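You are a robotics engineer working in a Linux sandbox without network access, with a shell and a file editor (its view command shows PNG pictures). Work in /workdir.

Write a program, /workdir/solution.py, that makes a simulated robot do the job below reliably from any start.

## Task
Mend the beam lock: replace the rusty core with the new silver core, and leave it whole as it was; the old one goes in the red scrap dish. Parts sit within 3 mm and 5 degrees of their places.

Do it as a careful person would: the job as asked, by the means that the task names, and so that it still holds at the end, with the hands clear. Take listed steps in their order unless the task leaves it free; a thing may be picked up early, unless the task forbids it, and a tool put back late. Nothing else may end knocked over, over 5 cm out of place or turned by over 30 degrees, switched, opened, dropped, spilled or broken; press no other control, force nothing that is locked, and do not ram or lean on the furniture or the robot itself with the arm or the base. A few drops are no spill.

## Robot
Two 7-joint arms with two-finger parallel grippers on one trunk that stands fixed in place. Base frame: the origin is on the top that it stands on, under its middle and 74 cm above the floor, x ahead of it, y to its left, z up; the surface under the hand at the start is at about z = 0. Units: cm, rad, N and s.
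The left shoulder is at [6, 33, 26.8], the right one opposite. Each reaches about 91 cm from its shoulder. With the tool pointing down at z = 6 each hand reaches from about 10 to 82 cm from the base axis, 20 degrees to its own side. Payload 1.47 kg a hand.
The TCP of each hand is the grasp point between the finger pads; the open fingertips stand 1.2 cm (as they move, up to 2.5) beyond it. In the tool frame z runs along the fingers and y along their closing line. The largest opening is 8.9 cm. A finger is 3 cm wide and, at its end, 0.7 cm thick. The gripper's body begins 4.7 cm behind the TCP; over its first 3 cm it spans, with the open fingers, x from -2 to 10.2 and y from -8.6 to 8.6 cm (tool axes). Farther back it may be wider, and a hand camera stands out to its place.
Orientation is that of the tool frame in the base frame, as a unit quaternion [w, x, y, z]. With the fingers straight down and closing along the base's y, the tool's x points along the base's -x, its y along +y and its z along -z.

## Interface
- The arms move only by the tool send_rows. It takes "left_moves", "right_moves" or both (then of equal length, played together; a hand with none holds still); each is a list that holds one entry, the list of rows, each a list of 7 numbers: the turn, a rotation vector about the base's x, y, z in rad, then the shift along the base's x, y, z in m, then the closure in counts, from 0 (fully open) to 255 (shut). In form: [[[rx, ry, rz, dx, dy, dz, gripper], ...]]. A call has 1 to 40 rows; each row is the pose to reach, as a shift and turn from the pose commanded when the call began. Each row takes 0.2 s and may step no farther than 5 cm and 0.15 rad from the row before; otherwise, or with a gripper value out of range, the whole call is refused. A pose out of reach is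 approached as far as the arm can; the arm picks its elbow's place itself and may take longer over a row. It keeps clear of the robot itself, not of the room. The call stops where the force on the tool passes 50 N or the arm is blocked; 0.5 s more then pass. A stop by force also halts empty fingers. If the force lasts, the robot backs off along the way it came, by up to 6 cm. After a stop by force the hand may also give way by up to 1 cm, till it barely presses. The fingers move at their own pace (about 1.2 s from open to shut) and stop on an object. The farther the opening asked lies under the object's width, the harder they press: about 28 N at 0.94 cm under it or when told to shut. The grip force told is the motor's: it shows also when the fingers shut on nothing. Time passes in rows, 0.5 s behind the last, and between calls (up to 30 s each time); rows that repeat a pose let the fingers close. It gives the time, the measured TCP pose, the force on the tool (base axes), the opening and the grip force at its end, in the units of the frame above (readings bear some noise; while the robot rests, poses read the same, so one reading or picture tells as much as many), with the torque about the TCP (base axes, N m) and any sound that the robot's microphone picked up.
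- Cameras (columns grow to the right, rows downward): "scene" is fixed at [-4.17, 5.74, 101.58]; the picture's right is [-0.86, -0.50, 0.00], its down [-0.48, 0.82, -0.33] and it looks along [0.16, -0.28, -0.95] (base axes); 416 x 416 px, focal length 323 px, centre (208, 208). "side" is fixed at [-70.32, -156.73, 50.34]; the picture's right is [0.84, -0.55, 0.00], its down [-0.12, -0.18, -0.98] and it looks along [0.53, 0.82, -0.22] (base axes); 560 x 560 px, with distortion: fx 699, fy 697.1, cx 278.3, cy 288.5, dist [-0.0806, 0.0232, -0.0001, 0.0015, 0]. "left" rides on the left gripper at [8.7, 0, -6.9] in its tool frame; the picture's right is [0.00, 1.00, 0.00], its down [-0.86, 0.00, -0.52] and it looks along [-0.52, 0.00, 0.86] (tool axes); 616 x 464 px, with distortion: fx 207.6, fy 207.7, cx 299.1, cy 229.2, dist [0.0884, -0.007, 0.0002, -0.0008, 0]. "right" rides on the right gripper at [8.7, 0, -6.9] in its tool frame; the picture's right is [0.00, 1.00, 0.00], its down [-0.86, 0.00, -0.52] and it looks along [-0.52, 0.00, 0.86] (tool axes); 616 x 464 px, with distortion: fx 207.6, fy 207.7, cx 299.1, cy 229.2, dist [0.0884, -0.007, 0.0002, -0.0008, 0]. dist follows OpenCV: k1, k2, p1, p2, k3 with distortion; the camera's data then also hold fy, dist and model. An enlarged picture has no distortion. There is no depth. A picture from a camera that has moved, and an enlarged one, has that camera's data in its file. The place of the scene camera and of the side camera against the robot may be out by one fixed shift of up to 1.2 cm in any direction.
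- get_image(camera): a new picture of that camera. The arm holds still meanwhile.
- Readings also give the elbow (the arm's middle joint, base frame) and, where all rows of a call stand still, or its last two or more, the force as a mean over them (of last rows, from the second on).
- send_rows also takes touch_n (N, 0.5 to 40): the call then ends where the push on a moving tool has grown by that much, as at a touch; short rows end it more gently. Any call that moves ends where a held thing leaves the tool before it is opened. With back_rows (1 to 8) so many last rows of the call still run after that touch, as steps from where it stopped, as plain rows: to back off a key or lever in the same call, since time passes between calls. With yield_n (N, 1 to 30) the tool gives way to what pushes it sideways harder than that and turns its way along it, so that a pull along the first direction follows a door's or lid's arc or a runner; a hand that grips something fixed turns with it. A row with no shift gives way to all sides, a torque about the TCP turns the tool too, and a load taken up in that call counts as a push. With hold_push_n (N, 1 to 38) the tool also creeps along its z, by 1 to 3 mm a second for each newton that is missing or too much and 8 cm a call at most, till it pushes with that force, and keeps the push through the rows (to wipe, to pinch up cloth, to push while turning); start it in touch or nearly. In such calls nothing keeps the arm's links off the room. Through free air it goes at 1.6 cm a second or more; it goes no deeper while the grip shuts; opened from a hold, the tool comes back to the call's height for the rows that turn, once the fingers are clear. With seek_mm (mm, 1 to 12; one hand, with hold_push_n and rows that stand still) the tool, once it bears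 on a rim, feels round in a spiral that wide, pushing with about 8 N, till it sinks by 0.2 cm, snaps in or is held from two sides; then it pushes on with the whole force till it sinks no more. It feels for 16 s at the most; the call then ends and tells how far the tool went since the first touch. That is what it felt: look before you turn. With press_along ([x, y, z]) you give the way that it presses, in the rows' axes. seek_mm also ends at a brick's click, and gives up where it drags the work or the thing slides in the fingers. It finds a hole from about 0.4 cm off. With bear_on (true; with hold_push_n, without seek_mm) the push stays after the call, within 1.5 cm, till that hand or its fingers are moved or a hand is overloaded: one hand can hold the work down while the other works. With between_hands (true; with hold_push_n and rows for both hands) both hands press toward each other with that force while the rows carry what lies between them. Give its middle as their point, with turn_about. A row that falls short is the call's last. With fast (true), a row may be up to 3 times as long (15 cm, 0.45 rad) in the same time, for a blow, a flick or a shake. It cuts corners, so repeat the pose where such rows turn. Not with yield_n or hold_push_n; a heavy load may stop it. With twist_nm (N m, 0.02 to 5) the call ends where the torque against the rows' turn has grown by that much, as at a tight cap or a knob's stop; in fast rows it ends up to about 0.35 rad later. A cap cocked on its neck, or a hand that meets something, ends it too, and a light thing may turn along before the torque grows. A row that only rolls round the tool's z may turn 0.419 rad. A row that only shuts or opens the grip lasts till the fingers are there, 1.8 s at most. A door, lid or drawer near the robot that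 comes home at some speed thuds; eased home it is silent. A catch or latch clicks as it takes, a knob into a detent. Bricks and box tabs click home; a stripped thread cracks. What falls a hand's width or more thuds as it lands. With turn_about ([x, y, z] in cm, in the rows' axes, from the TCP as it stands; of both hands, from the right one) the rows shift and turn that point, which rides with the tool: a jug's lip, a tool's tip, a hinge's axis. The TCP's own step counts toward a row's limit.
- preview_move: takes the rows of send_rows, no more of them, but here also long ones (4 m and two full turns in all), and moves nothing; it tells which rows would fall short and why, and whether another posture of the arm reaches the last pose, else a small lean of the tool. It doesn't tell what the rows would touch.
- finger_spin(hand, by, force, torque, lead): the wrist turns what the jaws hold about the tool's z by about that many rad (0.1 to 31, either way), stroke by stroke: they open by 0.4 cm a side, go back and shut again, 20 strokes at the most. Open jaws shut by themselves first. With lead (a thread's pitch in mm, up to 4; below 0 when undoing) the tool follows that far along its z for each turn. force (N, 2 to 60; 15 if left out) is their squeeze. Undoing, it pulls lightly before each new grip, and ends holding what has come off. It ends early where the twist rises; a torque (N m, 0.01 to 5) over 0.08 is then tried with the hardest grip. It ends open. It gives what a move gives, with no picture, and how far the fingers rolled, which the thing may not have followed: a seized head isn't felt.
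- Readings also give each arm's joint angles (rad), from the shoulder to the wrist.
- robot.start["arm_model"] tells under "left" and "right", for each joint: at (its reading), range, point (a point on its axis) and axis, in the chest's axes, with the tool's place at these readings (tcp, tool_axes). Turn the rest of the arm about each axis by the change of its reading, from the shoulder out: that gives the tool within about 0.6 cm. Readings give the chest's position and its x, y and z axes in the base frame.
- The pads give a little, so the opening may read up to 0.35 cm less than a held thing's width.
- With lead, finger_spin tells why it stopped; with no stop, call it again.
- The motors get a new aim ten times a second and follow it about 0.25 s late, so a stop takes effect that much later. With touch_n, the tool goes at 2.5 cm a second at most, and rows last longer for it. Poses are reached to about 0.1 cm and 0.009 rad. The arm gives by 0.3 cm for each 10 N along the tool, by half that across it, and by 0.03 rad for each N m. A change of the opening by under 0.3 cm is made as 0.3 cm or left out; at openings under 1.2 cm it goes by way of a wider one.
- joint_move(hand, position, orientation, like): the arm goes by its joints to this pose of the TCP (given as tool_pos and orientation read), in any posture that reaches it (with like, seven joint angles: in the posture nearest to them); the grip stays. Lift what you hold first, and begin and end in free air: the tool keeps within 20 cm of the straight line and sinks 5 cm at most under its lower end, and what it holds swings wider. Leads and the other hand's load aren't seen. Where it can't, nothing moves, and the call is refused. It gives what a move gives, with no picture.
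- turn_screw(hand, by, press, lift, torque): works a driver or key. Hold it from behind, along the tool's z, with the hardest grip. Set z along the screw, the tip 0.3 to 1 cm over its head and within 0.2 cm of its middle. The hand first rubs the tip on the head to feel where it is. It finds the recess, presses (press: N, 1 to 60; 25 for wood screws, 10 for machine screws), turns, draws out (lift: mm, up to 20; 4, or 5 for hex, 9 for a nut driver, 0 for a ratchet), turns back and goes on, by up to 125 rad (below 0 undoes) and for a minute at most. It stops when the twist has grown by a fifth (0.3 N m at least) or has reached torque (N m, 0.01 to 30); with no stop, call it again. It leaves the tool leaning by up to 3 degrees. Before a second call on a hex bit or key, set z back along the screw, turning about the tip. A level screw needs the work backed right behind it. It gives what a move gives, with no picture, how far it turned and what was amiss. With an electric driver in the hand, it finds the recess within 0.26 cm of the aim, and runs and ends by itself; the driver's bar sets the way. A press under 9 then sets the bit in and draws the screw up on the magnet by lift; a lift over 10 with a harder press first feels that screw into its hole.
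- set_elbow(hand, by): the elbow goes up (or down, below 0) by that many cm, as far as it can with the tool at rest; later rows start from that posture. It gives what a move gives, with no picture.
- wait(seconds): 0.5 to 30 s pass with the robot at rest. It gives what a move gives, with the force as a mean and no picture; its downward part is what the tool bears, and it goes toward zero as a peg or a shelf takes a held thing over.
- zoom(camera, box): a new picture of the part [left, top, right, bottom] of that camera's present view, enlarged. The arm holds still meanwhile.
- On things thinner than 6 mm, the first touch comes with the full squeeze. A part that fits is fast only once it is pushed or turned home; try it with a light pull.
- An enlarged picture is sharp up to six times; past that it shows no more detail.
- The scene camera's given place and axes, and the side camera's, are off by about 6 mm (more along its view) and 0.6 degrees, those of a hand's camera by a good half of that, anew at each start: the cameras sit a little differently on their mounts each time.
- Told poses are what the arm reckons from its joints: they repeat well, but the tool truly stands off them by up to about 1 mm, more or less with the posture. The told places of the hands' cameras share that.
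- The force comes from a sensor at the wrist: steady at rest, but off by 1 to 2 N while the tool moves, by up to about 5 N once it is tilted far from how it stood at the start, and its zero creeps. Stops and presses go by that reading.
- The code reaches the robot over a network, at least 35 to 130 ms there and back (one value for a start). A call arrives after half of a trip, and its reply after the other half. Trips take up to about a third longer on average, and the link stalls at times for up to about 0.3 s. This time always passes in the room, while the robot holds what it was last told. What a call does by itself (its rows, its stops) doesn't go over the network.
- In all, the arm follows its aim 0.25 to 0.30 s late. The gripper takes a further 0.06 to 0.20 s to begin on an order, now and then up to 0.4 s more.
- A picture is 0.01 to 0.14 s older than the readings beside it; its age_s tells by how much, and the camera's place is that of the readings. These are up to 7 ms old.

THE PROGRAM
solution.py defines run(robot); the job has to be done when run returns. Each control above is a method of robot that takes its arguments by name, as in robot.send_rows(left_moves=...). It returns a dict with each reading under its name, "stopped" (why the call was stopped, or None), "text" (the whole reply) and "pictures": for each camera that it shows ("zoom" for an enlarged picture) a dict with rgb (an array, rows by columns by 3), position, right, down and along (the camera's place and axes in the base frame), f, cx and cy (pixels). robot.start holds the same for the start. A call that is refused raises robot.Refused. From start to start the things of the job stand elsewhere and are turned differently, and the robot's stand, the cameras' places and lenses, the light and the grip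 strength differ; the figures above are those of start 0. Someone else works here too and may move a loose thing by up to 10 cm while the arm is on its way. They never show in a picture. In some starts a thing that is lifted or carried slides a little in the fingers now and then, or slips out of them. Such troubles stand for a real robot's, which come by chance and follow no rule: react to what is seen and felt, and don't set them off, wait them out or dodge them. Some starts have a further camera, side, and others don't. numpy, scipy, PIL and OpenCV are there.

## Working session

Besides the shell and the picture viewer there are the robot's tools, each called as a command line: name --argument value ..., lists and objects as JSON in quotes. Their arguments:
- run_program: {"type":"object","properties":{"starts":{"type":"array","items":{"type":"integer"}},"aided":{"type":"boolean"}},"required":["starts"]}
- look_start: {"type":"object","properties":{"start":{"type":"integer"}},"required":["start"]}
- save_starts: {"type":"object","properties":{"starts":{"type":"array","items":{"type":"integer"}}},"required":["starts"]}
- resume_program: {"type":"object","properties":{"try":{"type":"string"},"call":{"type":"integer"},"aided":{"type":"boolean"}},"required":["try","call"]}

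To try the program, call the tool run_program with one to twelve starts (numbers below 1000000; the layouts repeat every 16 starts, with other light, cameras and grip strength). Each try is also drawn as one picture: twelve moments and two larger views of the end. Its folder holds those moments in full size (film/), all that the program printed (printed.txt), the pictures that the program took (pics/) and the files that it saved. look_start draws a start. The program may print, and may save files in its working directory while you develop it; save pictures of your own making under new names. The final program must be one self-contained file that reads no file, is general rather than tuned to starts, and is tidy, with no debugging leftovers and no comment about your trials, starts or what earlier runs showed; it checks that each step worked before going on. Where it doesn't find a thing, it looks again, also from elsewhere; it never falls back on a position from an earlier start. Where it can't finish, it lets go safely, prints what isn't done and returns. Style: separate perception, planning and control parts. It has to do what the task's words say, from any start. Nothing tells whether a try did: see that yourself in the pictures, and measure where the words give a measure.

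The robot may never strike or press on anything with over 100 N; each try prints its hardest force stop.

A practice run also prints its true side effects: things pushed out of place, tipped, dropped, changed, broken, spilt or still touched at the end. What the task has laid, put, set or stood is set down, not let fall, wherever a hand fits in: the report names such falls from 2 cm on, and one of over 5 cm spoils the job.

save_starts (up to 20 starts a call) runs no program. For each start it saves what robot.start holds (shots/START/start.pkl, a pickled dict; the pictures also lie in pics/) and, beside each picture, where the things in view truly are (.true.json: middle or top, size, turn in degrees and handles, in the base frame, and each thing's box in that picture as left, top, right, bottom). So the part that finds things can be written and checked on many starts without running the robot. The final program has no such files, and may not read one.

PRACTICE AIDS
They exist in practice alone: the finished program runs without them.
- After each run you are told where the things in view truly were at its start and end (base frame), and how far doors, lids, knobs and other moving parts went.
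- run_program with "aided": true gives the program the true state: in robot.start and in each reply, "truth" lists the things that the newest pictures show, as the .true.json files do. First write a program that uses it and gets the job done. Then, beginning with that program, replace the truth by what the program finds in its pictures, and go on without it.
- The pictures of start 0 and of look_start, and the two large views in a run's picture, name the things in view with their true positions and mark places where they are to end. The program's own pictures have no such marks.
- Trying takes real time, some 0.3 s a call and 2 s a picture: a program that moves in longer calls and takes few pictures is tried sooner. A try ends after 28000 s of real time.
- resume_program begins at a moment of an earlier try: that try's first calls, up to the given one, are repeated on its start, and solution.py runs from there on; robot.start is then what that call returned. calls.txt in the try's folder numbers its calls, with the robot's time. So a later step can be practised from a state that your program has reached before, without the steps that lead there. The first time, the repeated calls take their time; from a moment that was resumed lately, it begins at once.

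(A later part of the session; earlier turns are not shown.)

```bash
cd /workdir; sed -n 1,300p src/c_plan.py
```

```text
# =============================================================================
# Planning
# =============================================================================

# The arm stretched upward, from its shoulder: a point on each joint's axis, and the TCP.
JOINT_POINTS = np.array([[0, 0, 0], [0, 0, 0], [0, 0, 0], [5.25, 0, 29.3],
                         [-2.5, 0, 63.55], [-2.5, 0, 63.55], [-10.1, 0, 73.25]])
STRETCHED_TOOL = Pose([-10.1, 0, 88.23], np.diag([-1.0, -1.0, 1.0]))

# Balls that cover the stretched right arm (the left is its mirror image): link, x, y, z, radius.
ARM_BALLS = np.array(
    [[0, 0, 0, z, 5.2] for z in (-24, -20, -16, -12)]
    + [[1, 0, -0.5, -8, 5.2], [1, 0, -1, -4, 5.2], [1, 0, -1.5, 0, 5.4], [1, 0, 3, 0, 5.2]]
    + [[2, 0, 8, 0, 5.4], [2, 0, 8.3, 5, 5.2], [2, 0, 8.3, 10, 5.4], [2, 0, 3, 10, 5.2], [2, 0, -0.5, 10, 5.2],
       [2, 0, 0, 15, 5]]
    + [[3, 0, 0, 20, 5], [3, 2.5, 1.5, 25, 5], [3, 5.25, 3, 29.3, 5], [3, 5.25, -2, 29.3, 5]]
    + [[4, 5.25, -6.5, 29.3, 5], [4, 1.5, -7, 34, 4.6], [4, -2.5, -6.5, 38.5, 4.8], [4, -2.5, -0.5, 38.5, 4.8],
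       [4, -2.5, 0, 43, 4.6]]
    + [[5, -2.5, 0, 48, 4.5], [5, -2.5, -3.5, 53, 3.6], [5, -2.5, -6, 58, 3.4], [5, -2.5, -5.5, 63.55, 4]]
    + [[6, -2.5, 1.5, 63.55, 4.4], [6, -6.3, 0.5, 64, 4.4], [6, -10.1, 0, 64.5, 4.4], [6, -10.1, 0, 68.5, 4.2]])

# Balls that cover the gripper's body and its camera, in the tool frame: x, y, z, radius.
HAND_BALLS = np.array([[0, 0, -15.5, 4.2], [0, 0, -12, 4.2], [0, -1.5, -9, 3.6], [0, 1.5, -9, 3.6],
                       [5, 0, -10, 2.6], [8.5, -1.6, -7.7, 2.3], [8.5, 1.6, -7.7, 2.3]])


def finger_balls(opening):
    """Balls that cover the two fingers and their links, in the tool frame."""
    half, tip = opening / 2, fingertip(opening)
    one = [[0, 3.2 + 0.35 * half, -6, 2.0], [0, 1.9 + 0.85 * half, tip - 5.2, 1.9], [0, half + 0.6, tip - 3, 1.5]]
    one += [[x, half + 0.35, tip - 0.6, 0.6] for x in (-1, 0, 1)]
    return np.vstack([one, np.multiply(one, [1, -1, 1, 1])])


class Hold(enum.Enum):
    """How a part sits in a hand."""
    HEAD = "ready to be fitted"
    END = "so that the other hand can take it by its head"
    BODY = "only good for moving it"


@dataclass
class Plan:
    """A way to take a lying part, or to shove it."""
    rank: float = -np.inf       # about 0 for a plain grip
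    poses: list = ()            # of the tool, from above the part on
    opening: float = 0
    hold: Hold = None           # None for a shove
    side: str = None


SPARE_OPENING = 1.0
HOVER = 6.0


def crowding(room):
    """How much a small gap around the gripper, or an overlap, lowers the rank of a pose."""
    return min(room - 0.2, 0) + 5 * min(room, 0)


def approach(tool, height=HOVER):
    return [tool.shifted(height * UP), tool]


def plumb(tool, over):
    """The pose of the tool nearest to a given one that points straight down, over a point."""
    return Pose([over[0], over[1], tool.pos[2]], spin(UP, (tool @ Pose(rot=DOWN)).yaw) @ DOWN)


def arch(begin, end, turn, bow, rise):
    """Poses in short steps from one to another: up, across with a turn and a bow away from the robot, and down."""
    top = max(begin.pos[2], end.pos[2]) + rise
    first, last = (np.r_[pose.pos[:2], top] for pose in (begin, end))

    def shares(length, angle=0.0):
        return np.linspace(0, 1, 1 + int(np.ceil(max(length / 2.5, angle / 0.13))))[1:]

    return ([begin] + [begin.shifted(share * (first - begin.pos)) for share in shares(top - begin.pos[2])]
            + [Pose(first + share * (last - first) + bow * np.sin(np.pi * share) * X, spin(turn, share) @ begin.rot)
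               for share in shares(np.linalg.norm(last - first) + 2 * bow, np.linalg.norm(turn))]
            + [end.shifted((1 - share) * (last - end.pos)) for share in shares(top - end.pos[2])])


class Kinematics:
    """Forward and inverse kinematics of one arm."""

    def __init__(self, start, side):
        model = start["arm_model"][side]
        self.shoulder = np.add(start["chest position"], model["point"][0])
        self.sense = np.sign(model["axis"][0][2])
        self.axes = [Y if k % 2 else UP * self.sense for k in range(7)]
        self.low, self.high = np.array(model["range"]).T

    def frames(self, joints):
        """How each link has moved from the stretched arm, for many postures: turns and shifts."""
        joints = np.atleast_2d(joints)
        turns, shifts = [np.tile(np.eye(3), (len(joints), 1, 1))], [np.tile(self.shoulder, (len(joints), 1))]
        for axis, point, angle in zip(self.axes, JOINT_POINTS, joints.T):
            turn = turns[-1] @ spin(axis, angle)
            shifts.append(shifts[-1] + turns[-1] @ point - turn @ point)
            turns.append(turn)
        return np.stack(turns, 1), np.stack(shifts, 1)

    def tool(self, joints):
        turns, shifts = self.frames(joints)
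        return Pose(shifts[0, 7], turns[0, 7]) @ STRETCHED_TOOL

    def balls(self, joints, opening, load=None):
        """Centres (posture, ball, xyz), radii and links of the balls that cover the arm."""
        hand = np.vstack([HAND_BALLS, finger_balls(opening), np.reshape([] if load is None else load, (-1, 4))])
        links = np.r_[ARM_BALLS[:, 0], np.full(len(hand), 7)].astype(int)
        points = np.vstack([ARM_BALLS[:, 1:4] * [1, self.sense, 1], STRETCHED_TOOL(hand[:, :3])])
        turns, shifts = self.frames(joints)
        centres = np.einsum("nbij,bj->nbi", turns[:, links], points) + shifts[:, links]
        return centres, np.r_[ARM_BALLS[:, 4], hand[:, 3]], links

    def postures(self, pose, step=0.05):
        """All postures within the joints' ranges that reach a pose, sampled over the last joint."""
        q7 = np.arange(self.low[6], self.high[6], step)
        link6 = pose.rot @ STRETCHED_TOOL.rot.T @ spin(self.axes[6], -q7)
        reach = pose.pos + link6 @ (JOINT_POINTS[5] - STRETCHED_TOOL.pos) - self.shoulder
        upper, fore = JOINT_POINTS[3], JOINT_POINTS[5] - JOINT_POINTS[3]
        cosine = ((reach ** 2).sum(1) - upper @ upper - fore @ fore) / (2 * np.linalg.norm(upper) * np.linalg.norm(fore))
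        keep = np.abs(cosine) < 1
        if not keep.any():
            return np.zeros((0, 7))
        q7, link6, along = q7[keep], link6[keep], unit(reach[keep])
        q4 = np.arccos(cosine[keep]) + np.arctan2(upper[0], upper[2]) - np.arctan2(fore[0], fore[2])
        bend = spin(Y, q4)
        own_along = unit(upper + bend @ fore)
        own_across = np.cross(Y, own_along)
        # The elbow swings about the line to the wrist until the forearm is square to joint 6.
        axis6 = link6[:, :, 1]
        lean = (axis6 * along).sum(1)
        first = axis6 - lean[:, None] * along
        size = np.linalg.norm(first, axis=1) + 1e-9
        first /= size[:, None]
        cosine = -lean * (bend[:, :, 2] * own_along).sum(1) / (size * (bend[:, :, 2] * own_across).sum(1))
        sine = np.sqrt(np.maximum(1 - cosine ** 2, 0))
        found = []
        for swing, flip in itertools.product((1, -1), (1, -1)):
            across = cosine[:, None] * first + swing * sine[:, None] * np.cross(along, first)
            link3 = (np.stack([along, across, np.cross(along, across)], 2)
                     @ np.stack([own_along, own_across, np.cross(own_along, own_across)], 1))
            wrist = np.swapaxes(link3 @ bend, 1, 2) @ link6
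            joints = np.c_[self.sense * np.arctan2(flip * link3[:, 1, 2], flip * link3[:, 0, 2]),
                           flip * np.arccos(np.clip(link3[:, 2, 2], -1, 1)),
                           self.sense * np.arctan2(flip * link3[:, 2, 1], -flip * link3[:, 2, 0]), q4,
                           self.sense * np.arctan2(-wrist[:, 0, 1], wrist[:, 1, 1]),
                           np.arctan2(-wrist[:, 2, 0], wrist[:, 2, 2]), q7]
            found.append(joints[(np.abs(cosine) <= 1) & (self.slack(joints) > 0)])
        return np.vstack(found)

    def slack(self, joints):
        """The least distance of any joint from an end of its range."""
        return np.minimum(joints - self.low, self.high - joints).min(-1)

    def follow(self, joints, pose):
        """Where many postures end when they go to a pose with the least joint motion.

        Also gives how freely each can move there (the Jacobian's least singular value)."""
        joints = np.array(joints, float)
        for _ in range(40):
            turns, shifts = self.frames(joints)
            tcp = turns[:, 7] @ STRETCHED_TOOL.pos + shifts[:, 7]
            left = np.c_[pose.pos - tcp, 25 * rotvec(pose.rot @ np.swapaxes(turns[:, 7] @ STRETCHED_TOOL.rot, 1, 2))]
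            axes = np.einsum("nkij,kj->nki", turns[:, :7], np.array(self.axes))
            points = np.einsum("nkij,kj->nki", turns[:, :7], JOINT_POINTS) + shifts[:, :7]
            rates = np.concatenate([np.cross(axes, tcp[:, None] - points), 25 * axes], 2)
            square = np.swapaxes(rates, 1, 2) @ rates
            size = np.linalg.norm(left, axis=1)
            if np.percentile(size, 90) < 0.01:
                break
            left *= np.minimum(1, 2.5 / (size + 1e-9))[:, None]
            joints += (rates @ np.linalg.solve(square + 0.3 * np.eye(6), left[..., None]))[..., 0]
        freedom = np.sqrt(np.maximum(np.linalg.eigvalsh(square)[:, 0], 0))
        return joints, np.where(size < 0.1, freedom, 0)


class Room:
    """The space that the arms may use, and the boxes in it that they keep clear of."""

    def __init__(self, scene):
        self.scene = scene
        self.low, self.high = np.array([-35.0, -70.0, 0.0]), np.array([68.0, 49.0, 88.0])
        self.fixed = [box([-2, 0, 6], [9.5, 3.5, 6]),       # the camera mast and its foot
                      box([0, 0, 45], [2.2, 2.2, 45], Pose([0, 0, 10], spin(Y, -0.245)))]

    def widen(self, points, by):
        """Takes the space to either side of some points as free of walls."""
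        sideways = np.reshape(points, (-1, 3))[:, 1]
        self.low[1], self.high[1] = min(self.low[1], sideways.min() - by), max(self.high[1], sideways.max() + by)

    def to_things(self, points, parts=True, but=None):
        """How far each point is from the nearest box."""
        boxes = self.fixed + [(thing.pose @ frame, half) for thing in self.scene.standing(but)
                              if parts or not isinstance(thing, Part) for frame, half in thing.boxes]
        if self.scene.leaflet.pose is None:
            boxes.append(box([50, 0, 14], [20, 100, 14]))    # what hasn't been seen yet
        least = np.inf
        for frame, half in boxes:
            out = np.abs(frame.local(points)) - half
            least = np.minimum(least, np.linalg.norm(np.maximum(out, 0), axis=-1) + np.minimum(out.max(-1), 0))
        return least

    def to_bounds(self, points):
        """How far each point is from the bounds, along each axis."""
        return np.minimum(points - self.low, self.high - points)

    def distance(self, points, parts):
        """How far each point is from the bounds and from the nearest box."""
        return np.minimum(self.to_bounds(points).min(-1), self.to_things(points, parts))


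class Planner:
    """Chooses postures, and joint paths between them."""

    # Raised and pointing ahead, with the shoulder's bulge turned away from the work.
    REST = np.array([2.4, 0.35, -2.4, 1.75, 0.0, 1.55, 0.0])
    TRUNK_MARGIN = 1.5      # the robot keeps its hands this far from its columns and shoulders
    MEETINGS = np.array([[28, 0, 15], [28, 0, 22], [30, 0, 30], [36, 0, 36]])

    def __init__(self, start, room):
        self.arms = {side: Kinematics(start, side) for side in SIDES}
        self.room = room
        self.random = np.random.default_rng(0)
        self.dead_ends = []     # (side, pose) that an arm has failed to get to
        self.misses = []        # poses at which the fingers have failed to get hold of a part

    def clearance(self, side, joints, opening, other=None, load=None):
        """The least gap of each posture to the room, to the arm itself and to the other arm.

        Without a load (balls in the tool frame) the fingers are at work and may touch things."""
        arm = self.arms[side]
        centres, radii, links = arm.balls(joints, opening, load)
        other_joints, other_opening = other or (self.REST, 0.0)
        theirs, their_radii, their_links = self.arms[other_side(side)].balls(other_joints, other_opening)
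        their_radii = their_radii + self.TRUNK_MARGIN * (their_links <= 2)

        def least_gap(one, one_radii, two, two_radii):
            square = (one ** 2).sum(-1)[:, :, None] + (two ** 2).sum(-1)[:, None] - 2 * one @ np.swapaxes(two, 1, 2)
            return (np.sqrt(np.maximum(square, 0)) - one_radii[:, None] - two_radii).min((1, 2))

        travelling = load is not None
        body = (links > 1) & ((radii > 1.6) | travelling)
        gaps = [(self.room.distance(centres[:, body], travelling) - radii[body]).min(1) * (1 if travelling else 2),
                least_gap(centres[:, body], radii[body], theirs, their_radii)]
        for near, far, margin in ((links <= 2, links >= 5, self.TRUNK_MARGIN), (links == 0, links == 4, 0),
                                  ((links == 3) | (links == 4), links == 7, 0), (links == 5, links == 7, -2)):
            gaps.append(least_gap(centres[:, near], radii[near], centres[:, far], radii[far]) - margin)
        return np.min(gaps, 0)

    def rate(self, side, joints, poses, opening, other):
        """Takes postures through some poses. Gives where they end, and their merits: -1 for those of no use."""
        arm, joints, merit = self.arms[side], np.array(joints), np.ones(len(joints))
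        for pose in poses:
            alive = merit > -0.2
            if alive.any():
                there, freedom = arm.follow(joints[alive], pose)
                joints[alive] = there
                merit[alive] = np.min([merit[alive], self.clearance(side, there, opening, other) / 5, (freedom - 1.5) / 7,
                                       arm.slack(there) / 0.35, (1.7 - np.abs(there[:, 1])) / 0.7], 0)
        for pose in (pose for one, pose in self.dead_ends if one == side and poses):
            distance, angle = poses[0].gap(pose)
            if distance < 9 and poses[0].rot[:, 2] @ pose.rot[:, 2] > 0.97:
                merit = np.minimum(merit, 0.5) - (0.35 if angle < 0.3 else 0.2)
        return joints, np.where(merit > -0.2, merit, -1)

    def worth(self, side, joints, poses, later, opening, other):
        """How well postures serve for some poses and, less weighty, for going on to later ones."""
        joints, now = self.rate(side, joints, poses, opening, other)
        then = self.rate(side, joints, later, opening, other)[1]
        return np.where(now > -1, np.minimum(now, 0.5) + 0.1 * now + 0.6 * np.clip(then, -0.2, 0.4), -1)

    def starts(self, side, poses, opening, other=None):
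        """Postures at the first pose from which the arm can go through all poses, and their merits."""
        joints, merit = self.rate(side, self.arms[side].postures(poses[-1], 0.1), poses[::-1], opening, other)
        return joints[merit > -1], merit[merit > -1]

    def choices(self, side, poses, later, opening, near, other):
        """Such postures with their worth; first those that are good, natural and near to a given one."""
        joints = self.starts(side, poses, opening, other)[0]
        worth = self.worth(side, joints, poses, later, opening, other)
        order = np.argsort(np.abs(joints) @ [0, 0.1, 0, 0, 0.1, 0, 0] + 0.04 * np.linalg.norm(joints - near, axis=1) - worth)
        return joints[order], worth[order]

    def merit(self, side, poses, opening):
        """How well an arm reaches some poses: 1 with ease, under 0 not at all."""
        return self.starts(side, poses, opening)[1].max(initial=-1)

    def ease(self, hand, poses):
        """How well an arm reaches some poses, above all without a change of its posture: 1 at the best."""
        direct = self.rate(hand.side, hand.joints[None], poses, hand.opening, None)[1][0]
        merit = direct if direct > 0.5 else self.merit(hand.side, poses, hand.opening)
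        return min(merit, 0.5) + np.clip(direct, -0.2, 0.5)

    def glides(self, side, joints, begin, end, opening, other, load):
        """Clear ways for the tool from one pose to another, the low and short ones first, with their last postures."""
```

```bash
cd /workdir; sed -n 301,560p src/c_plan.py
```

```text
        arm, turn = self.arms[side], rotvec(end.rot @ begin.rot.T)
        angle = np.linalg.norm(turn)
        turns = [turn, turn * (1 - 2 * np.pi / angle)] if angle > 1 else [turn]
        for turn, bow, rise in itertools.product(turns, (0, 5, 10), (0, 3, 7, 12)):
            way, postures = arch(begin, end, turn, bow, rise), [np.array([joints])]
            for pose in way:
                there, freedom = arm.follow(postures[-1], pose)
                if freedom[0] < 2 or arm.slack(there)[0] < 0.05:
                    break
                postures.append(there)
            else:
                gaps = self.clearance(side, np.vstack(postures[1:]), opening, other, load)
                places = np.array([pose.pos for pose in way])
                # An end may be tighter than the way has to be; the margin grows with the distance from it.
                margin = np.min([gaps[k] - 0.3 + 0.15 * np.linalg.norm(places - places[k], axis=1) for k in (0, -1)], 0)
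                if np.all(gaps > np.minimum(margin, 2.0)):
                    yield way, postures[-1]

    def path(self, side, begin, end, opening, other, load):
        """Postures from begin to end with clear straight stretches between them."""
        arm = self.arms[side]
        at_ends = self.clearance(side, np.array([begin, end]), opening, other, load)

        def clear(a, b):
            joints = np.linspace(a, b, 2 + int(np.abs(b - a).max() / 0.04))
            margin = np.min([np.minimum(gap - 0.4 + 6 * np.linalg.norm(joints - posture, axis=1), 3.0)
                             for gap, posture in zip(at_ends, (begin, end))], 0)
            return np.all(self.clearance(side, joints, opening, other, load) > margin)

        if clear(begin, end):
            return [begin, end]
        trees = [[[begin]], [[end]]]
        for attempt in range(1500):
            spread = 0.3 + attempt / 300
            aim = begin + self.random.random() * (end - begin) + self.random.normal(0, spread, 7)
            aim = np.clip(aim, arm.low + 0.15, arm.high - 0.15)
            grown, waiting = trees[attempt % 2], trees[1 - attempt % 2]
            branch = min(grown, key=lambda way: np.linalg.norm(way[-1] - aim))
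            aim = branch[-1] + (aim - branch[-1]) * min(1, 0.8 / np.linalg.norm(aim - branch[-1]))
            if not clear(branch[-1], aim):
                continue
            grown.append(branch + [aim])
            partner = min(waiting, key=lambda way: np.linalg.norm(way[-1] - aim))
            if clear(aim, partner[-1]):
                way = grown[-1] + partner[::-1]
                return self.shorten(way[::-1] if attempt % 2 else way, clear)
        return None

    def shorten(self, way, clear):
        for _ in range(60):
            if len(way) < 3:
                break
            i, j = np.sort(self.random.choice(len(way) - 1, 2, replace=False))
            a, b = (way[k] + self.random.random() * (way[k + 1] - way[k]) for k in (i, j))
            if clear(a, b):
                way = way[:i + 1] + [a, b] + way[j + 1:]
        short, k = [way[0]], 0
        while k < len(way) - 1:
            k = next(j for j in range(len(way) - 1, k, -1) if j == k + 1 or clear(way[k], way[j]))
            short.append(way[k])
        return short

    # ---- grips and places

    def elbow_room(self, part, tool, opening):
        """The least gap between the things around a part and a gripper at it."""
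        edges = gripper_shape(round(min(opening, FULL_OPENING), 1)).points
        balls = np.vstack([np.c_[edges, np.zeros(len(edges))], HAND_BALLS + [0, 0, 0, 0.5]])
        centres = tool(balls[:, :3]) + 0.15 * UP
        return (np.minimum(self.room.to_things(centres, but=part), centres[:, 2] + 0.2) - balls[:, 3]).min()

    def openness(self, points, but=None):
        """How far each point is from the things and from the walls."""
        return np.minimum(self.room.to_things(points, but=but), self.room.to_bounds(points)[:, :2].min(1))

    def cramp(self, points):
        """How far each point lies within the zone around an arm's column where the hands are hindered."""
        return np.max([15 - np.linalg.norm((points - arm.shoulder)[..., :2], axis=-1) for arm in self.arms.values()], 0).clip(0)

    def missed(self, tool):
        """How often the fingers have failed at about this pose."""
        return sum(old.gap(tool)[0] < 1 and abs(old.rot[:, 1] @ tool.rot[:, 1]) > 0.9 for old in self.misses)

    def best_in_reach(self, plans):
        """The best of some plans with the arm that serves it best; a hard reach lowers a plan's rank."""
        best = Plan()
        for plan, side in itertools.product(sorted(plans, key=lambda plan: -plan.rank), SIDES):
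            if plan.rank < best.rank:
                break
            merit = self.merit(side, plan.poses, plan.opening)
            rank = plan.rank + 4 * min(merit - 0.25, 0) + 0.05 * (merit - 1)
            if merit > -0.15 and rank > best.rank:
                best = replace(plan, rank=rank, side=side)
        return best

    @staticmethod
    def tool_at(part, grip):
        """The tool's pose for a grip. A part that leans a little in its hole is taken from straight above."""
        tool = part.pose @ grip
        return plumb(tool, part.pose(0.8 * part.length * UP)) if part.base else tool

    def reaches(self, part, target):
        """Whether a hand can take a part by its head to a pose."""
        return any(self.merit(side, approach(target @ grip), part.width + 1.5) > 0
                   for side, grip in itertools.product(SIDES, part.grips))

    def top_grip(self, part, targets):
        """The hand and the grip that reach an upright part and go on to one of its targets best, and the poses there."""
        options, opening = [], part.width + 1.5
        for side, grip in itertools.product(SIDES, part.grips):
            poses = approach(self.tool_at(part, grip))
            if part.base is None and self.elbow_room(part, poses[-1], part.width + SPARE_OPENING) < 0:
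                continue
            joints = self.starts(side, poses, opening)[0]
            for later in [approach(target @ grip) for target in targets] + [[]]:
                there = self.merit(side, later, opening) if later else -0.5
                if len(joints) and there > -1:
                    worth = self.worth(side, joints, poses, later, opening, None).max()
                    options.append((worth + min(there, 0.4), side, grip, later))
        return max(options, key=lambda entry: entry[0])[1:] if options else None

    @staticmethod
    def loose_grips(part):
        """Ways to take a part that lies about: the tool's pose, the width, the kind of hold and the risk of a miss.

        Fingers that close askew turn the part until it lies along them."""
        points, axis = part.pose((part.outline or part.shape).points), part.pose.rot[:, 2 if part.stem else 1]
        on_end = part.round and abs(axis[2]) > 0.95
        for turn in np.arange(0, 3.1, np.pi / (8 if on_end else 16)):
            frame = Pose.level(*part.pose.pos[:2], 0, np.arctan2(axis[1], axis[0]) + turn)
            lengths, _, heights = frame.local(points).T
            middle, askew = frame.local(part.middle)[0], bool(turn and not on_end)
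            if askew:
                ways = [(middle + off, 0, 2.0, Hold.BODY) for off in np.arange(-4, 5) * 0.22]
            else:
                ways = [(along, lean, 2.0, Hold.BODY) for along in np.arange(lengths.min() - 0.2, lengths.max() + 0.7, 0.5)
                        for lean in (0, -0.45, 0.45, -0.8, 0.8)]
            if on_end and part.upside_down:
                ways += [(0, 0, part.stem - 0.2, Hold.END)]
            elif not turn and part.stem and abs(axis[2]) < 0.3:
                ways += [(part.stem - back, 0, 2.0, Hold.END) for back in (1.5, 1.8, 2.1)]
            elif not turn and not part.stem and part.upside_down:
                ways += [(along, 0, 2.0, Hold.END) for along in (-3.6, 3.6)]
            for (along, lean, depth, hold), half_turn, higher in itertools.product(ways, (0, np.pi), (0, 0.3)):
                near = heights[np.abs(lengths - along) < 1.6]
                height = max(heights.min() + 0.1, near.min() - 0.2, near.max() - depth) + higher
                tips = (frame @ Pose([along, 0, height], spin(UP, half_turn) @ DOWN).turned(Y, lean)
                        @ Pose([1.3 * np.sign(lean), 0, 0]))
                x, y, z = tips.local(points).T
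                covered, beside = y[(np.abs(x) < 1.0) & (z < -0.2)], y[(np.abs(x) < 1.8) & (z < 0.1)]
                risk = 0.9 * abs(lean) + 0.2 * higher + (0.3 + 0.3 * abs(along - middle)) * askew + 0.04 * abs(along - middle)
                if hold is Hold.END and not higher:
                    width = part.stem_width(tips.rot[:, 1])
                    yield tips @ Pose([0, 0, -fingertip(width)]), width, hold, risk
                elif hold is Hold.BODY and len(covered) and np.ptp(beside) < FULL_OPENING - 0.4:
                    width = np.ptp(beside)      # a square grip has to have the widest part between its pads
                    if askew or np.ptp(covered) > width - 0.12:
                        yield tips @ Pose([0, beside.min() + width / 2, -fingertip(width)]), width, hold, risk

    def loose_grip(self, part, to_hand_over):
        """The best way to take a lying part; if it can be, one that lets the other hand take it over."""
        best = {}
        for tool, width, hold, risk in self.loose_grips(part):
            opening = width + SPARE_OPENING
            room = self.elbow_room(part, tool, opening)
            rank = (crowding(room) - risk - 0.7 * self.missed(tool) - 0.02 * width
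                    - 0.1 * (tool.rot[:, 0] @ part.pose.rot[:, 2] > 0.5)
                    + (hold is Hold.END and room > 0.05) * (1 if to_hand_over else 0.4))
            kind = (hold, *tool.rot.round(2).flat)
            if room > -0.5 and rank > best.get(kind, Plan()).rank:
                best[kind] = Plan(rank, approach(tool), opening, hold)
        return self.best_in_reach(best.values())

    def shove(self, part):
        """The best way for shut fingers to push a part to where it has more room."""
        points, middle = part.pose((part.outline or part.shape).points[::5]), part.middle
        lowest, options = points[:, 2].min(), []
        ring = np.vstack([circle(radius, lowest + 0.5, *middle[:2]) for radius in (2, 3.5)])
        for heading, length in itertools.product(np.arange(24) * np.pi / 12, (2.5, 5)):
            frame = Pose.level(*middle[:2], lowest, heading)
            shift = length * frame.rot[:, 0]
            gain = np.subtract(*(np.clip(self.openness(ring + by, part), -0.4, 0.4).mean() - 0.1 * self.cramp(middle + by)
                                 for by in (shift, 0)))
            in_the_way = self.room.to_things(points + np.outer(np.arange(1, 6) / 5, shift)[:, None], parts=False).min()
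            if gain < 0.02 or in_the_way < -0.35 or self.room.scene.ground((middle + shift)[None], part)[0] < lowest - 1.3:
                continue
            for sideways, ahead in ((0, 0), (-0.3, 0), (0.3, 0), (0, 0.35)):
                back, some = (frame.local(points) @ [1, 0, -ahead]).min() - 0.3, []
                for quarters, aside, height in itertools.product(range(4), (0, -0.6, 0.6), (0.1, 0.5 * (middle[2] - lowest))):
                    half = (0.8, 1.5) if quarters % 2 else (1.7, 0.6)       # of the fingertips, along the way and across it
                    tips = [back - half[0], aside, height + ahead * half[0] + abs(sideways) * half[1]]
                    tool = (frame @ Pose(tips, spin(X, sideways) @ spin(Y, ahead) @ spin(UP, quarters * np.pi / 2) @ DOWN)
                            @ Pose([0, 0, -fingertip(0)]))
                    room = min(self.elbow_room(part, tool.shifted(share * shift), 0) for share in (0, 0.5, 1))
                    rank = (crowding(room) + gain + min(in_the_way, 0) + 0.1 * (quarters % 2) - 0.3 * abs(aside)
                            - abs(sideways) - ahead - 0.7 * self.missed(tool) - 0.7)
                    some.append(Plan(rank, approach(tool) + [tool.shifted(shift + 0.3 * frame.rot[:, 0])]))
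                options += sorted(some, key=lambda plan: -plan.rank)[:2]
        return self.best_in_reach(options)

    def bare_spot(self, hand, radius):
        """A pose of the tool, at the slant for setting its part down, over a spot with room for a radius around it."""
        spots = grid(60, 2) + [0, self.room.scene.lock.pose.pos[1], 0]
        spots = spots[(spots[:, 0] > 12) & (spots[:, 0] < 48)]
        lack = np.maximum(radius + 2 - self.openness(spots + 0.5 * UP), self.cramp(spots))
        cost = np.linalg.norm((spots - hand.pose.pos)[:, :2], axis=1) + 15 * lack
        options, tried = [], []
        for k in np.argsort(cost):
            if len(tried) < 12 and all(np.linalg.norm(spots[k] - old) > 5 for old in tried):
                tried.append(spots[k])
                for yaw in np.array([0, 1, -1, 2, -2, 3, -3, 4]) * np.pi / 4:
                    tool = Pose(spots[k] + 2.7 * UP, spin(UP, yaw) @ hand.slant)
                    options.append((self.ease(hand, approach(tool)) - 0.005 * cost[k] - 0.02 * abs(yaw), tool))
                    if options[-1][0] > 0.9 - 0.005 * cost[k]:
                        return tool
        return max(options, key=lambda entry: entry[0])[1]

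    def lookout(self, point, height, hands):
        """A hand and a pose of its tool from which its camera looks down on a point."""
        options = []
        for away in (0, 6, 12):
            place = np.r_[point[:2] + away * unit(np.subtract([27, 0], point[:2]) + 1e-6), height]
            for hand, yaw in itertools.product(hands, np.arange(4) * np.pi / 2):
                tool = Pose(place, spin(UP, yaw) @ DOWN)
                options.append((self.ease(hand, [tool]) - 0.03 * away - 0.01 * yaw
                                - 0.002 * np.linalg.norm(place - hand.pose.pos), hand, tool))
            if max(entry[0] for entry in options) > 0.75:
                break
        return max(options, key=lambda entry: entry[0])[1:]

    def offer(self, giver):
        """The tool's pose for holding a part out to the other hand, with both tools leaning about alike."""
        part, options = giver.part, []
        theirs = -part.local.rot[:, 2]
        apart = unit(UP - theirs)
        up = 0.3 * X * (theirs[2] < -0.8) - (UP + theirs)
        up, aside = unit(up - apart * (up @ apart)), apart * (1 if giver.side == "right" else -1)
        for k, (place, lean) in enumerate(itertools.product(self.MEETINGS, (0, -0.5, 0.5))):
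            rot = spin(Y, lean) @ np.array([np.cross(aside, up), aside, up])
            tool = Pose(place - rot @ part.local.pos, rot)
            grip = self.head_grip(part, tool)
            options.append((self.ease(giver, [tool]) + 2 * min(self.merit(
                giver.other.side, [grip @ Pose([0, 0, -5]), grip], part.width + 1.3), 0.5) - 0.02 * k, tool))
            if options[-1][0] > 1.7:
                break
        return max(options, key=lambda entry: entry[0])[1]

    @staticmethod
    def head_grip(part, giver, near=None):
        """How to take the head of a part that a tool at a pose holds out: with the camera away from that tool."""
        tools = [giver @ part.local @ grip for grip in part.grips]
        if part.round:
            away = tools[0].rot.T @ giver.rot[:, 2]
            return tools[0].turned(UP, np.arctan2(away[1], away[0]))
        if near:
            return min(tools, key=lambda tool: tool.gap(near)[1])
        return max(tools, key=lambda tool: tool.rot[:, 0] @ (X + UP + 3 * giver.rot[:, 2]))
```

```bash
cd /workdir; cat src/d_control.py
```

```text
# =============================================================================
# Control
# =============================================================================

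class Lost(Failure):
    """The held part has left the fingers."""


class Struck(Failure):
    """A travelling arm has met something."""


class NoWay(Failure):
    """An arm can't get to a pose."""


class Rig:
    """The robot: passes calls on and keeps both hands' readings fresh."""

    def __init__(self, robot, planner):
        self.robot, self.planner = robot, planner
        self.hands = {side: Hand(self, side) for side in SIDES}
        self.sounds = ""

    @property
    def snapped(self):
        return "snap" in self.sounds

    def call(self, control, **arguments):
        reply = getattr(self.robot, control)(**arguments)
        for hand in self.hands.values():
            hand.read(reply)
        self.sounds += str(reply.get("heard") or "")
        return reply


class Hand:
    """One arm with its gripper."""

    # Over longer steps, a joint move may end in another posture than the one asked for.
    JOINT_STEPS = np.array([0.4, 0.4, 0.4, 0.4, 0.45, 0.4, 1.0])

    def __init__(self, rig, side):
        self.rig, self.side = rig, side
        self.arm = rig.planner.arms[side]
        self.read(rig.robot.start)
        self.aim = self.pose        # the pose last commanded
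        self.closure = 255 * (1 - min(self.opening / FULL_OPENING, 1))
        self.part, self.hold = None, None       # what it holds, and how
        self.width, self.slant = None, DOWN     # the opening on that, and the tool's axes for setting it down
        self.stopped = None

    @property
    def other(self):
        return self.rig.hands[other_side(self.side)]

    def read(self, reply):
        if self.side + "_tool_pos" in reply:
            w, x, y, z = reply[self.side + "_orientation"]
            self.pose = Pose(reply[self.side + "_tool_pos"], Rotation.from_quat([x, y, z, w]).as_matrix())
            self.force = np.array(reply[self.side + "_force"], float)
            self.opening = reply[self.side + "_grip_width"]
            self.joints = np.array(reply[self.side + "_joint angles"], float)

    def check_hold(self, reply):
        if self.part and (self.opening < 0.1 or "left the tool" in str(reply["stopped"])):
            part, self.part = self.part, None
            if part.base is self:
                part.lose()
                part.fallen = True
                raise Lost(f"the {part.name} left the fingers")

    # ---- straight moves

    def rows(self, poses):
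        return [[*map(float, np.r_[rotvec(pose.rot @ self.aim.rot.T), (pose.pos - self.aim.pos) / 100, self.closure])]
                for pose in poses]

    def play(self, poses, **options):
        """Goes through some poses, a row each. Tells whether it got to the last without a stop."""
        reply = self.rig.call("send_rows", **{self.side + "_moves": [self.rows(poses)]}, **options)
        arrived = not reply["stopped"] and not any("out of reach" in key for key in reply)
        self.aim, self.stopped = poses[-1] if arrived else self.pose, reply["stopped"]
        if not arrived and not options: log('   rows', reply["stopped"], [k for k in reply if 'reach' in k])
        self.check_hold(reply)
        return arrived

    def move(self, pose, step=1.5, rest=0, **options):
        """Goes straight to a pose, in steps of a length, and rests there for some rows."""
        shift, turn = pose.pos - self.aim.pos, rotvec(pose.rot @ self.aim.rot.T)
        count = int(np.clip(np.ceil(max(np.linalg.norm(shift) / step, np.linalg.norm(turn) / 0.1)), 1, 37))
        return self.play([Pose(self.aim.pos + share * shift, spin(turn, share) @ self.aim.rot)
                          for share in np.arange(1, count) / count] + [pose] * (1 + rest), **options)

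    def slide(self, by, step=1.0, **options):
        return self.move(self.aim.shifted(by), step, **options)

    def settle(self, pose, within=0.07):
        """In free air: goes to a pose and corrects until the readings agree."""
        self.move(pose, rest=1)
        for _ in range(3):
            distance, angle = self.pose.gap(pose)
            if distance < within and angle < 0.012:
                break
            if distance > 0.25 or angle > 0.02:
                self.aim = self.pose
                self.move(pose, rest=1)
            else:
                self.move(self.aim.shifted(0.6 * (pose.pos - self.pose.pos)), rest=1)
        if self.pose.gap(pose)[0] > 0.4 or self.pose.gap(pose)[1] > 0.04:
            raise Failure(f"the {self.side} hand can't reach its pose")

    # ---- the fingers

    def set_opening(self, opening):
        closure = float(np.clip(255 * (1 - opening / FULL_OPENING), 0, 255))
        if closure != self.closure:
            self.closure = closure
            self.move(self.aim, rest=2)

    def grasp(self, part, hold, least, most):
        """Shuts on a part. Tells whether the fingers stopped at a width that it has."""
        self.set_opening(0)
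        if not least < self.opening < most:
            log('   grasp', self.opening, least, most)
            return False
        local = self.aim.inverse() @ part.pose
        if hold is not Hold.BODY:       # the pads bring the part's axis into their middle plane
            axis = local.rot[:, 2]
            squared = Rotation.from_rotvec(np.cross(axis, unit(axis * [1, 0, 1]))).as_matrix()
            local = Pose(local.pos * [1, 0, 1], squared @ local.rot)
        self.slant = self.aim.rot
        if hold is Hold.HEAD:           # what can't stand is set down nearly lying
            self.slant = plumb(self.aim, self.aim.pos).turned(Y, 0 if part.stands else 1.0).rot
        part.put(local, self)
        part.fallen = False
        self.part, self.hold, self.width = part, hold, self.opening
        return True

    def release(self, opening):
        if self.part and self.part.base is self:
            self.part.put(self.part.pose)
        self.part = None
        self.set_opening(opening)

    # ---- moves in contact

    def press(self, limit, zero, floor):
        """Pushes down in small steps, easing off side loads, until a force limit or a height.

        What has snapped in is pushed on to its stop, with less force."""
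        load = self.force - zero
        for _ in range(45):
            snapped = self.rig.snapped
            if self.pose.pos[2] < floor:
                break
            self.slide([0.02 * load[0], 0.02 * load[1], -0.1])
            load = self.force - zero
            if load[2] > (min(limit, 11) if snapped else limit):
                break
        log('   press', load, self.pose.pos[2] - floor, self.rig.sounds)
        self.move(self.pose)

    def feel_down(self, floor):
        """Goes down gently until the tool bears on something. Tells whether it does above a height."""
        zero = self.force
        if self.slide((floor - self.aim.pos[2]) * UP, 0.1, touch_n=4):
            return False
        log('   touch', self.force - zero, self.pose.pos[2] - floor)
        self.press(5, zero, floor)
        return True

    # ---- long moves

    @property
    def load(self):
        """Balls that cover the held part, in the tool frame."""
        return [[*self.part.local(ball[:3]), ball[3]] for ball in self.part.balls] if self.part else []

    def travel(self, poses, later=(), beside_other=False):
        """Goes to the first pose, in a posture from which the others are in reach, and later ones if it can be."""
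        planner = self.rig.planner
        if not beside_other:
            self.other.rest()
        other = (self.other.joints, self.other.opening)
        postures, worths = planner.choices(self.side, poses, later, self.opening, self.joints, other)

        def serves(joints, best):
            worth = planner.worth(self.side, joints, poses, later, self.opening, other)[0]
            if worth <= max(best - (0.45 if self.part else 0.2), min(best - 0.1, 0.3)): log('   worth', worth, best)
            return worth > max(best - (0.45 if self.part else 0.2), min(best - 0.1, 0.3))

        if len(postures):
            ways = planner.glides(self.side, self.joints, self.aim, poses[0], self.opening, other, self.load)
            way, guess = next(((way, joints) for way, joints in itertools.islice(ways, 3) if serves(joints, worths[0])), (None, None))
            if way and self.glide(way) and not log('   glided', self.side, len(way), self.joints - guess[0]) and serves(self.joints[None], worths[0]) and self.can_reach(poses):
                return self.settle(poses[0], 0.2)
        tried = []
        if len(postures) and worths[0] < 0.6 and "no clear posture" in self.preview(poses):
            log('   no posture', worths[0])
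            postures = []
        for joints, worth in zip(postures, worths):
            if len(tried) < 5 and all(np.abs(joints - old).max() > 0.5 for old in tried):
                tried.append(joints)
                log('   by joints', self.side, self.part and self.part.name, self.joints, joints, worth)
                if self.go_by_joints(joints) and serves(self.joints[None], worth) and self.can_reach(poses):
                    return self.settle(poses[0], 0.2)
        planner.dead_ends.append((self.side, poses[-1]))
        raise NoWay(f"the {self.side} arm finds no way to {np.round(poses[-1].pos)}")

    def glide(self, way):
        """Takes the tool along a way. Tells whether the arm could follow it."""
        for k in range(0, len(way), 20):
            if not self.play(way[k:k + 20]):
                if self.met_something:
                    nearest = min(range(1, len(way)), key=lambda j: way[j].gap(self.pose)[0])
                    self.give_way(way[nearest].pos - way[nearest - 1].pos)
                return False
        return True

    @property
    def met_something(self):
        """Whether the last move was stopped by a thing, and not by the robot's care for itself."""
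        return bool(self.stopped) and " near " not in self.stopped

    def give_way(self, motion):
        """Backs off from something that stopped the arm, and keeps clear of that place from now on."""
        ahead, place = unit(motion - 1e-3 * UP), self.pose.pos
        self.rig.planner.room.fixed.append(box(place + 3 * ahead, [1, 1, 1]))
        self.slide(-5 * ahead, touch_n=10)
        raise Struck(f"the {self.side} arm met something at {np.round(place)}")

    def preview(self, poses):
        return self.rig.call("preview_move", **{self.side + "_moves": [self.rows(poses)]})["text"]

    def can_reach(self, poses):
        text = self.preview(poses)
        if "every row is in reach" not in text: log('   preview', text[:300])
        return "every row is in reach" in text

    def rest(self):
        goal = np.r_[Planner.REST[:6], self.joints[6]]
        if np.abs(self.joints - goal).max() > 0.3 and not self.go_by_joints(goal):
            raise Failure(f"the {self.side} arm can't get out of the way")

    def go_by_joints(self, goal):
        """Takes the tool to where a posture has it; plans anew where the arm strays from the path."""
        for _ in range(4):
            way = self.rig.planner.path(self.side, self.joints, goal, self.opening,
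                                        (self.other.joints, self.other.opening), self.load)
            if way is None:
                return False
            steps = [joints for a, b in zip(way, way[1:])
                     for joints in np.linspace(a, b, 2 + int(np.abs((b - a) / self.JOINT_STEPS).max()))[1:]]
            before = self.joints
            if all(self.step_by_joints(joints) for joints in steps) or np.abs(self.joints - before).max() < 0.05:
                break
        distance, angle = self.pose.gap(self.arm.tool(goal))
        return distance < 1 and angle < 0.05

    def step_by_joints(self, joints):
        pose, before = self.arm.tool(joints), self.pose
        x, y, z, w = Rotation.from_matrix(pose.rot).as_quat().tolist()
        try:
            reply = self.rig.call("joint_move", hand=self.side, position=pose.pos.tolist(),
                                  orientation=[w, x, y, z], like=joints.tolist())
        except self.rig.robot.Refused as e:
            log('   refused', e, self.joints, joints)
            return False
        self.aim, self.stopped = self.pose if reply["stopped"] else pose, reply["stopped"]
        if reply["stopped"] or np.abs(self.joints - joints).max() > 0.3: log('   jm', reply["stopped"], self.joints - joints)
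        self.check_hold(reply)
        if self.met_something:
            self.give_way(pose.pos - before.pos)
        return not self.stopped and np.abs(self.joints - joints).max() < 0.5
```

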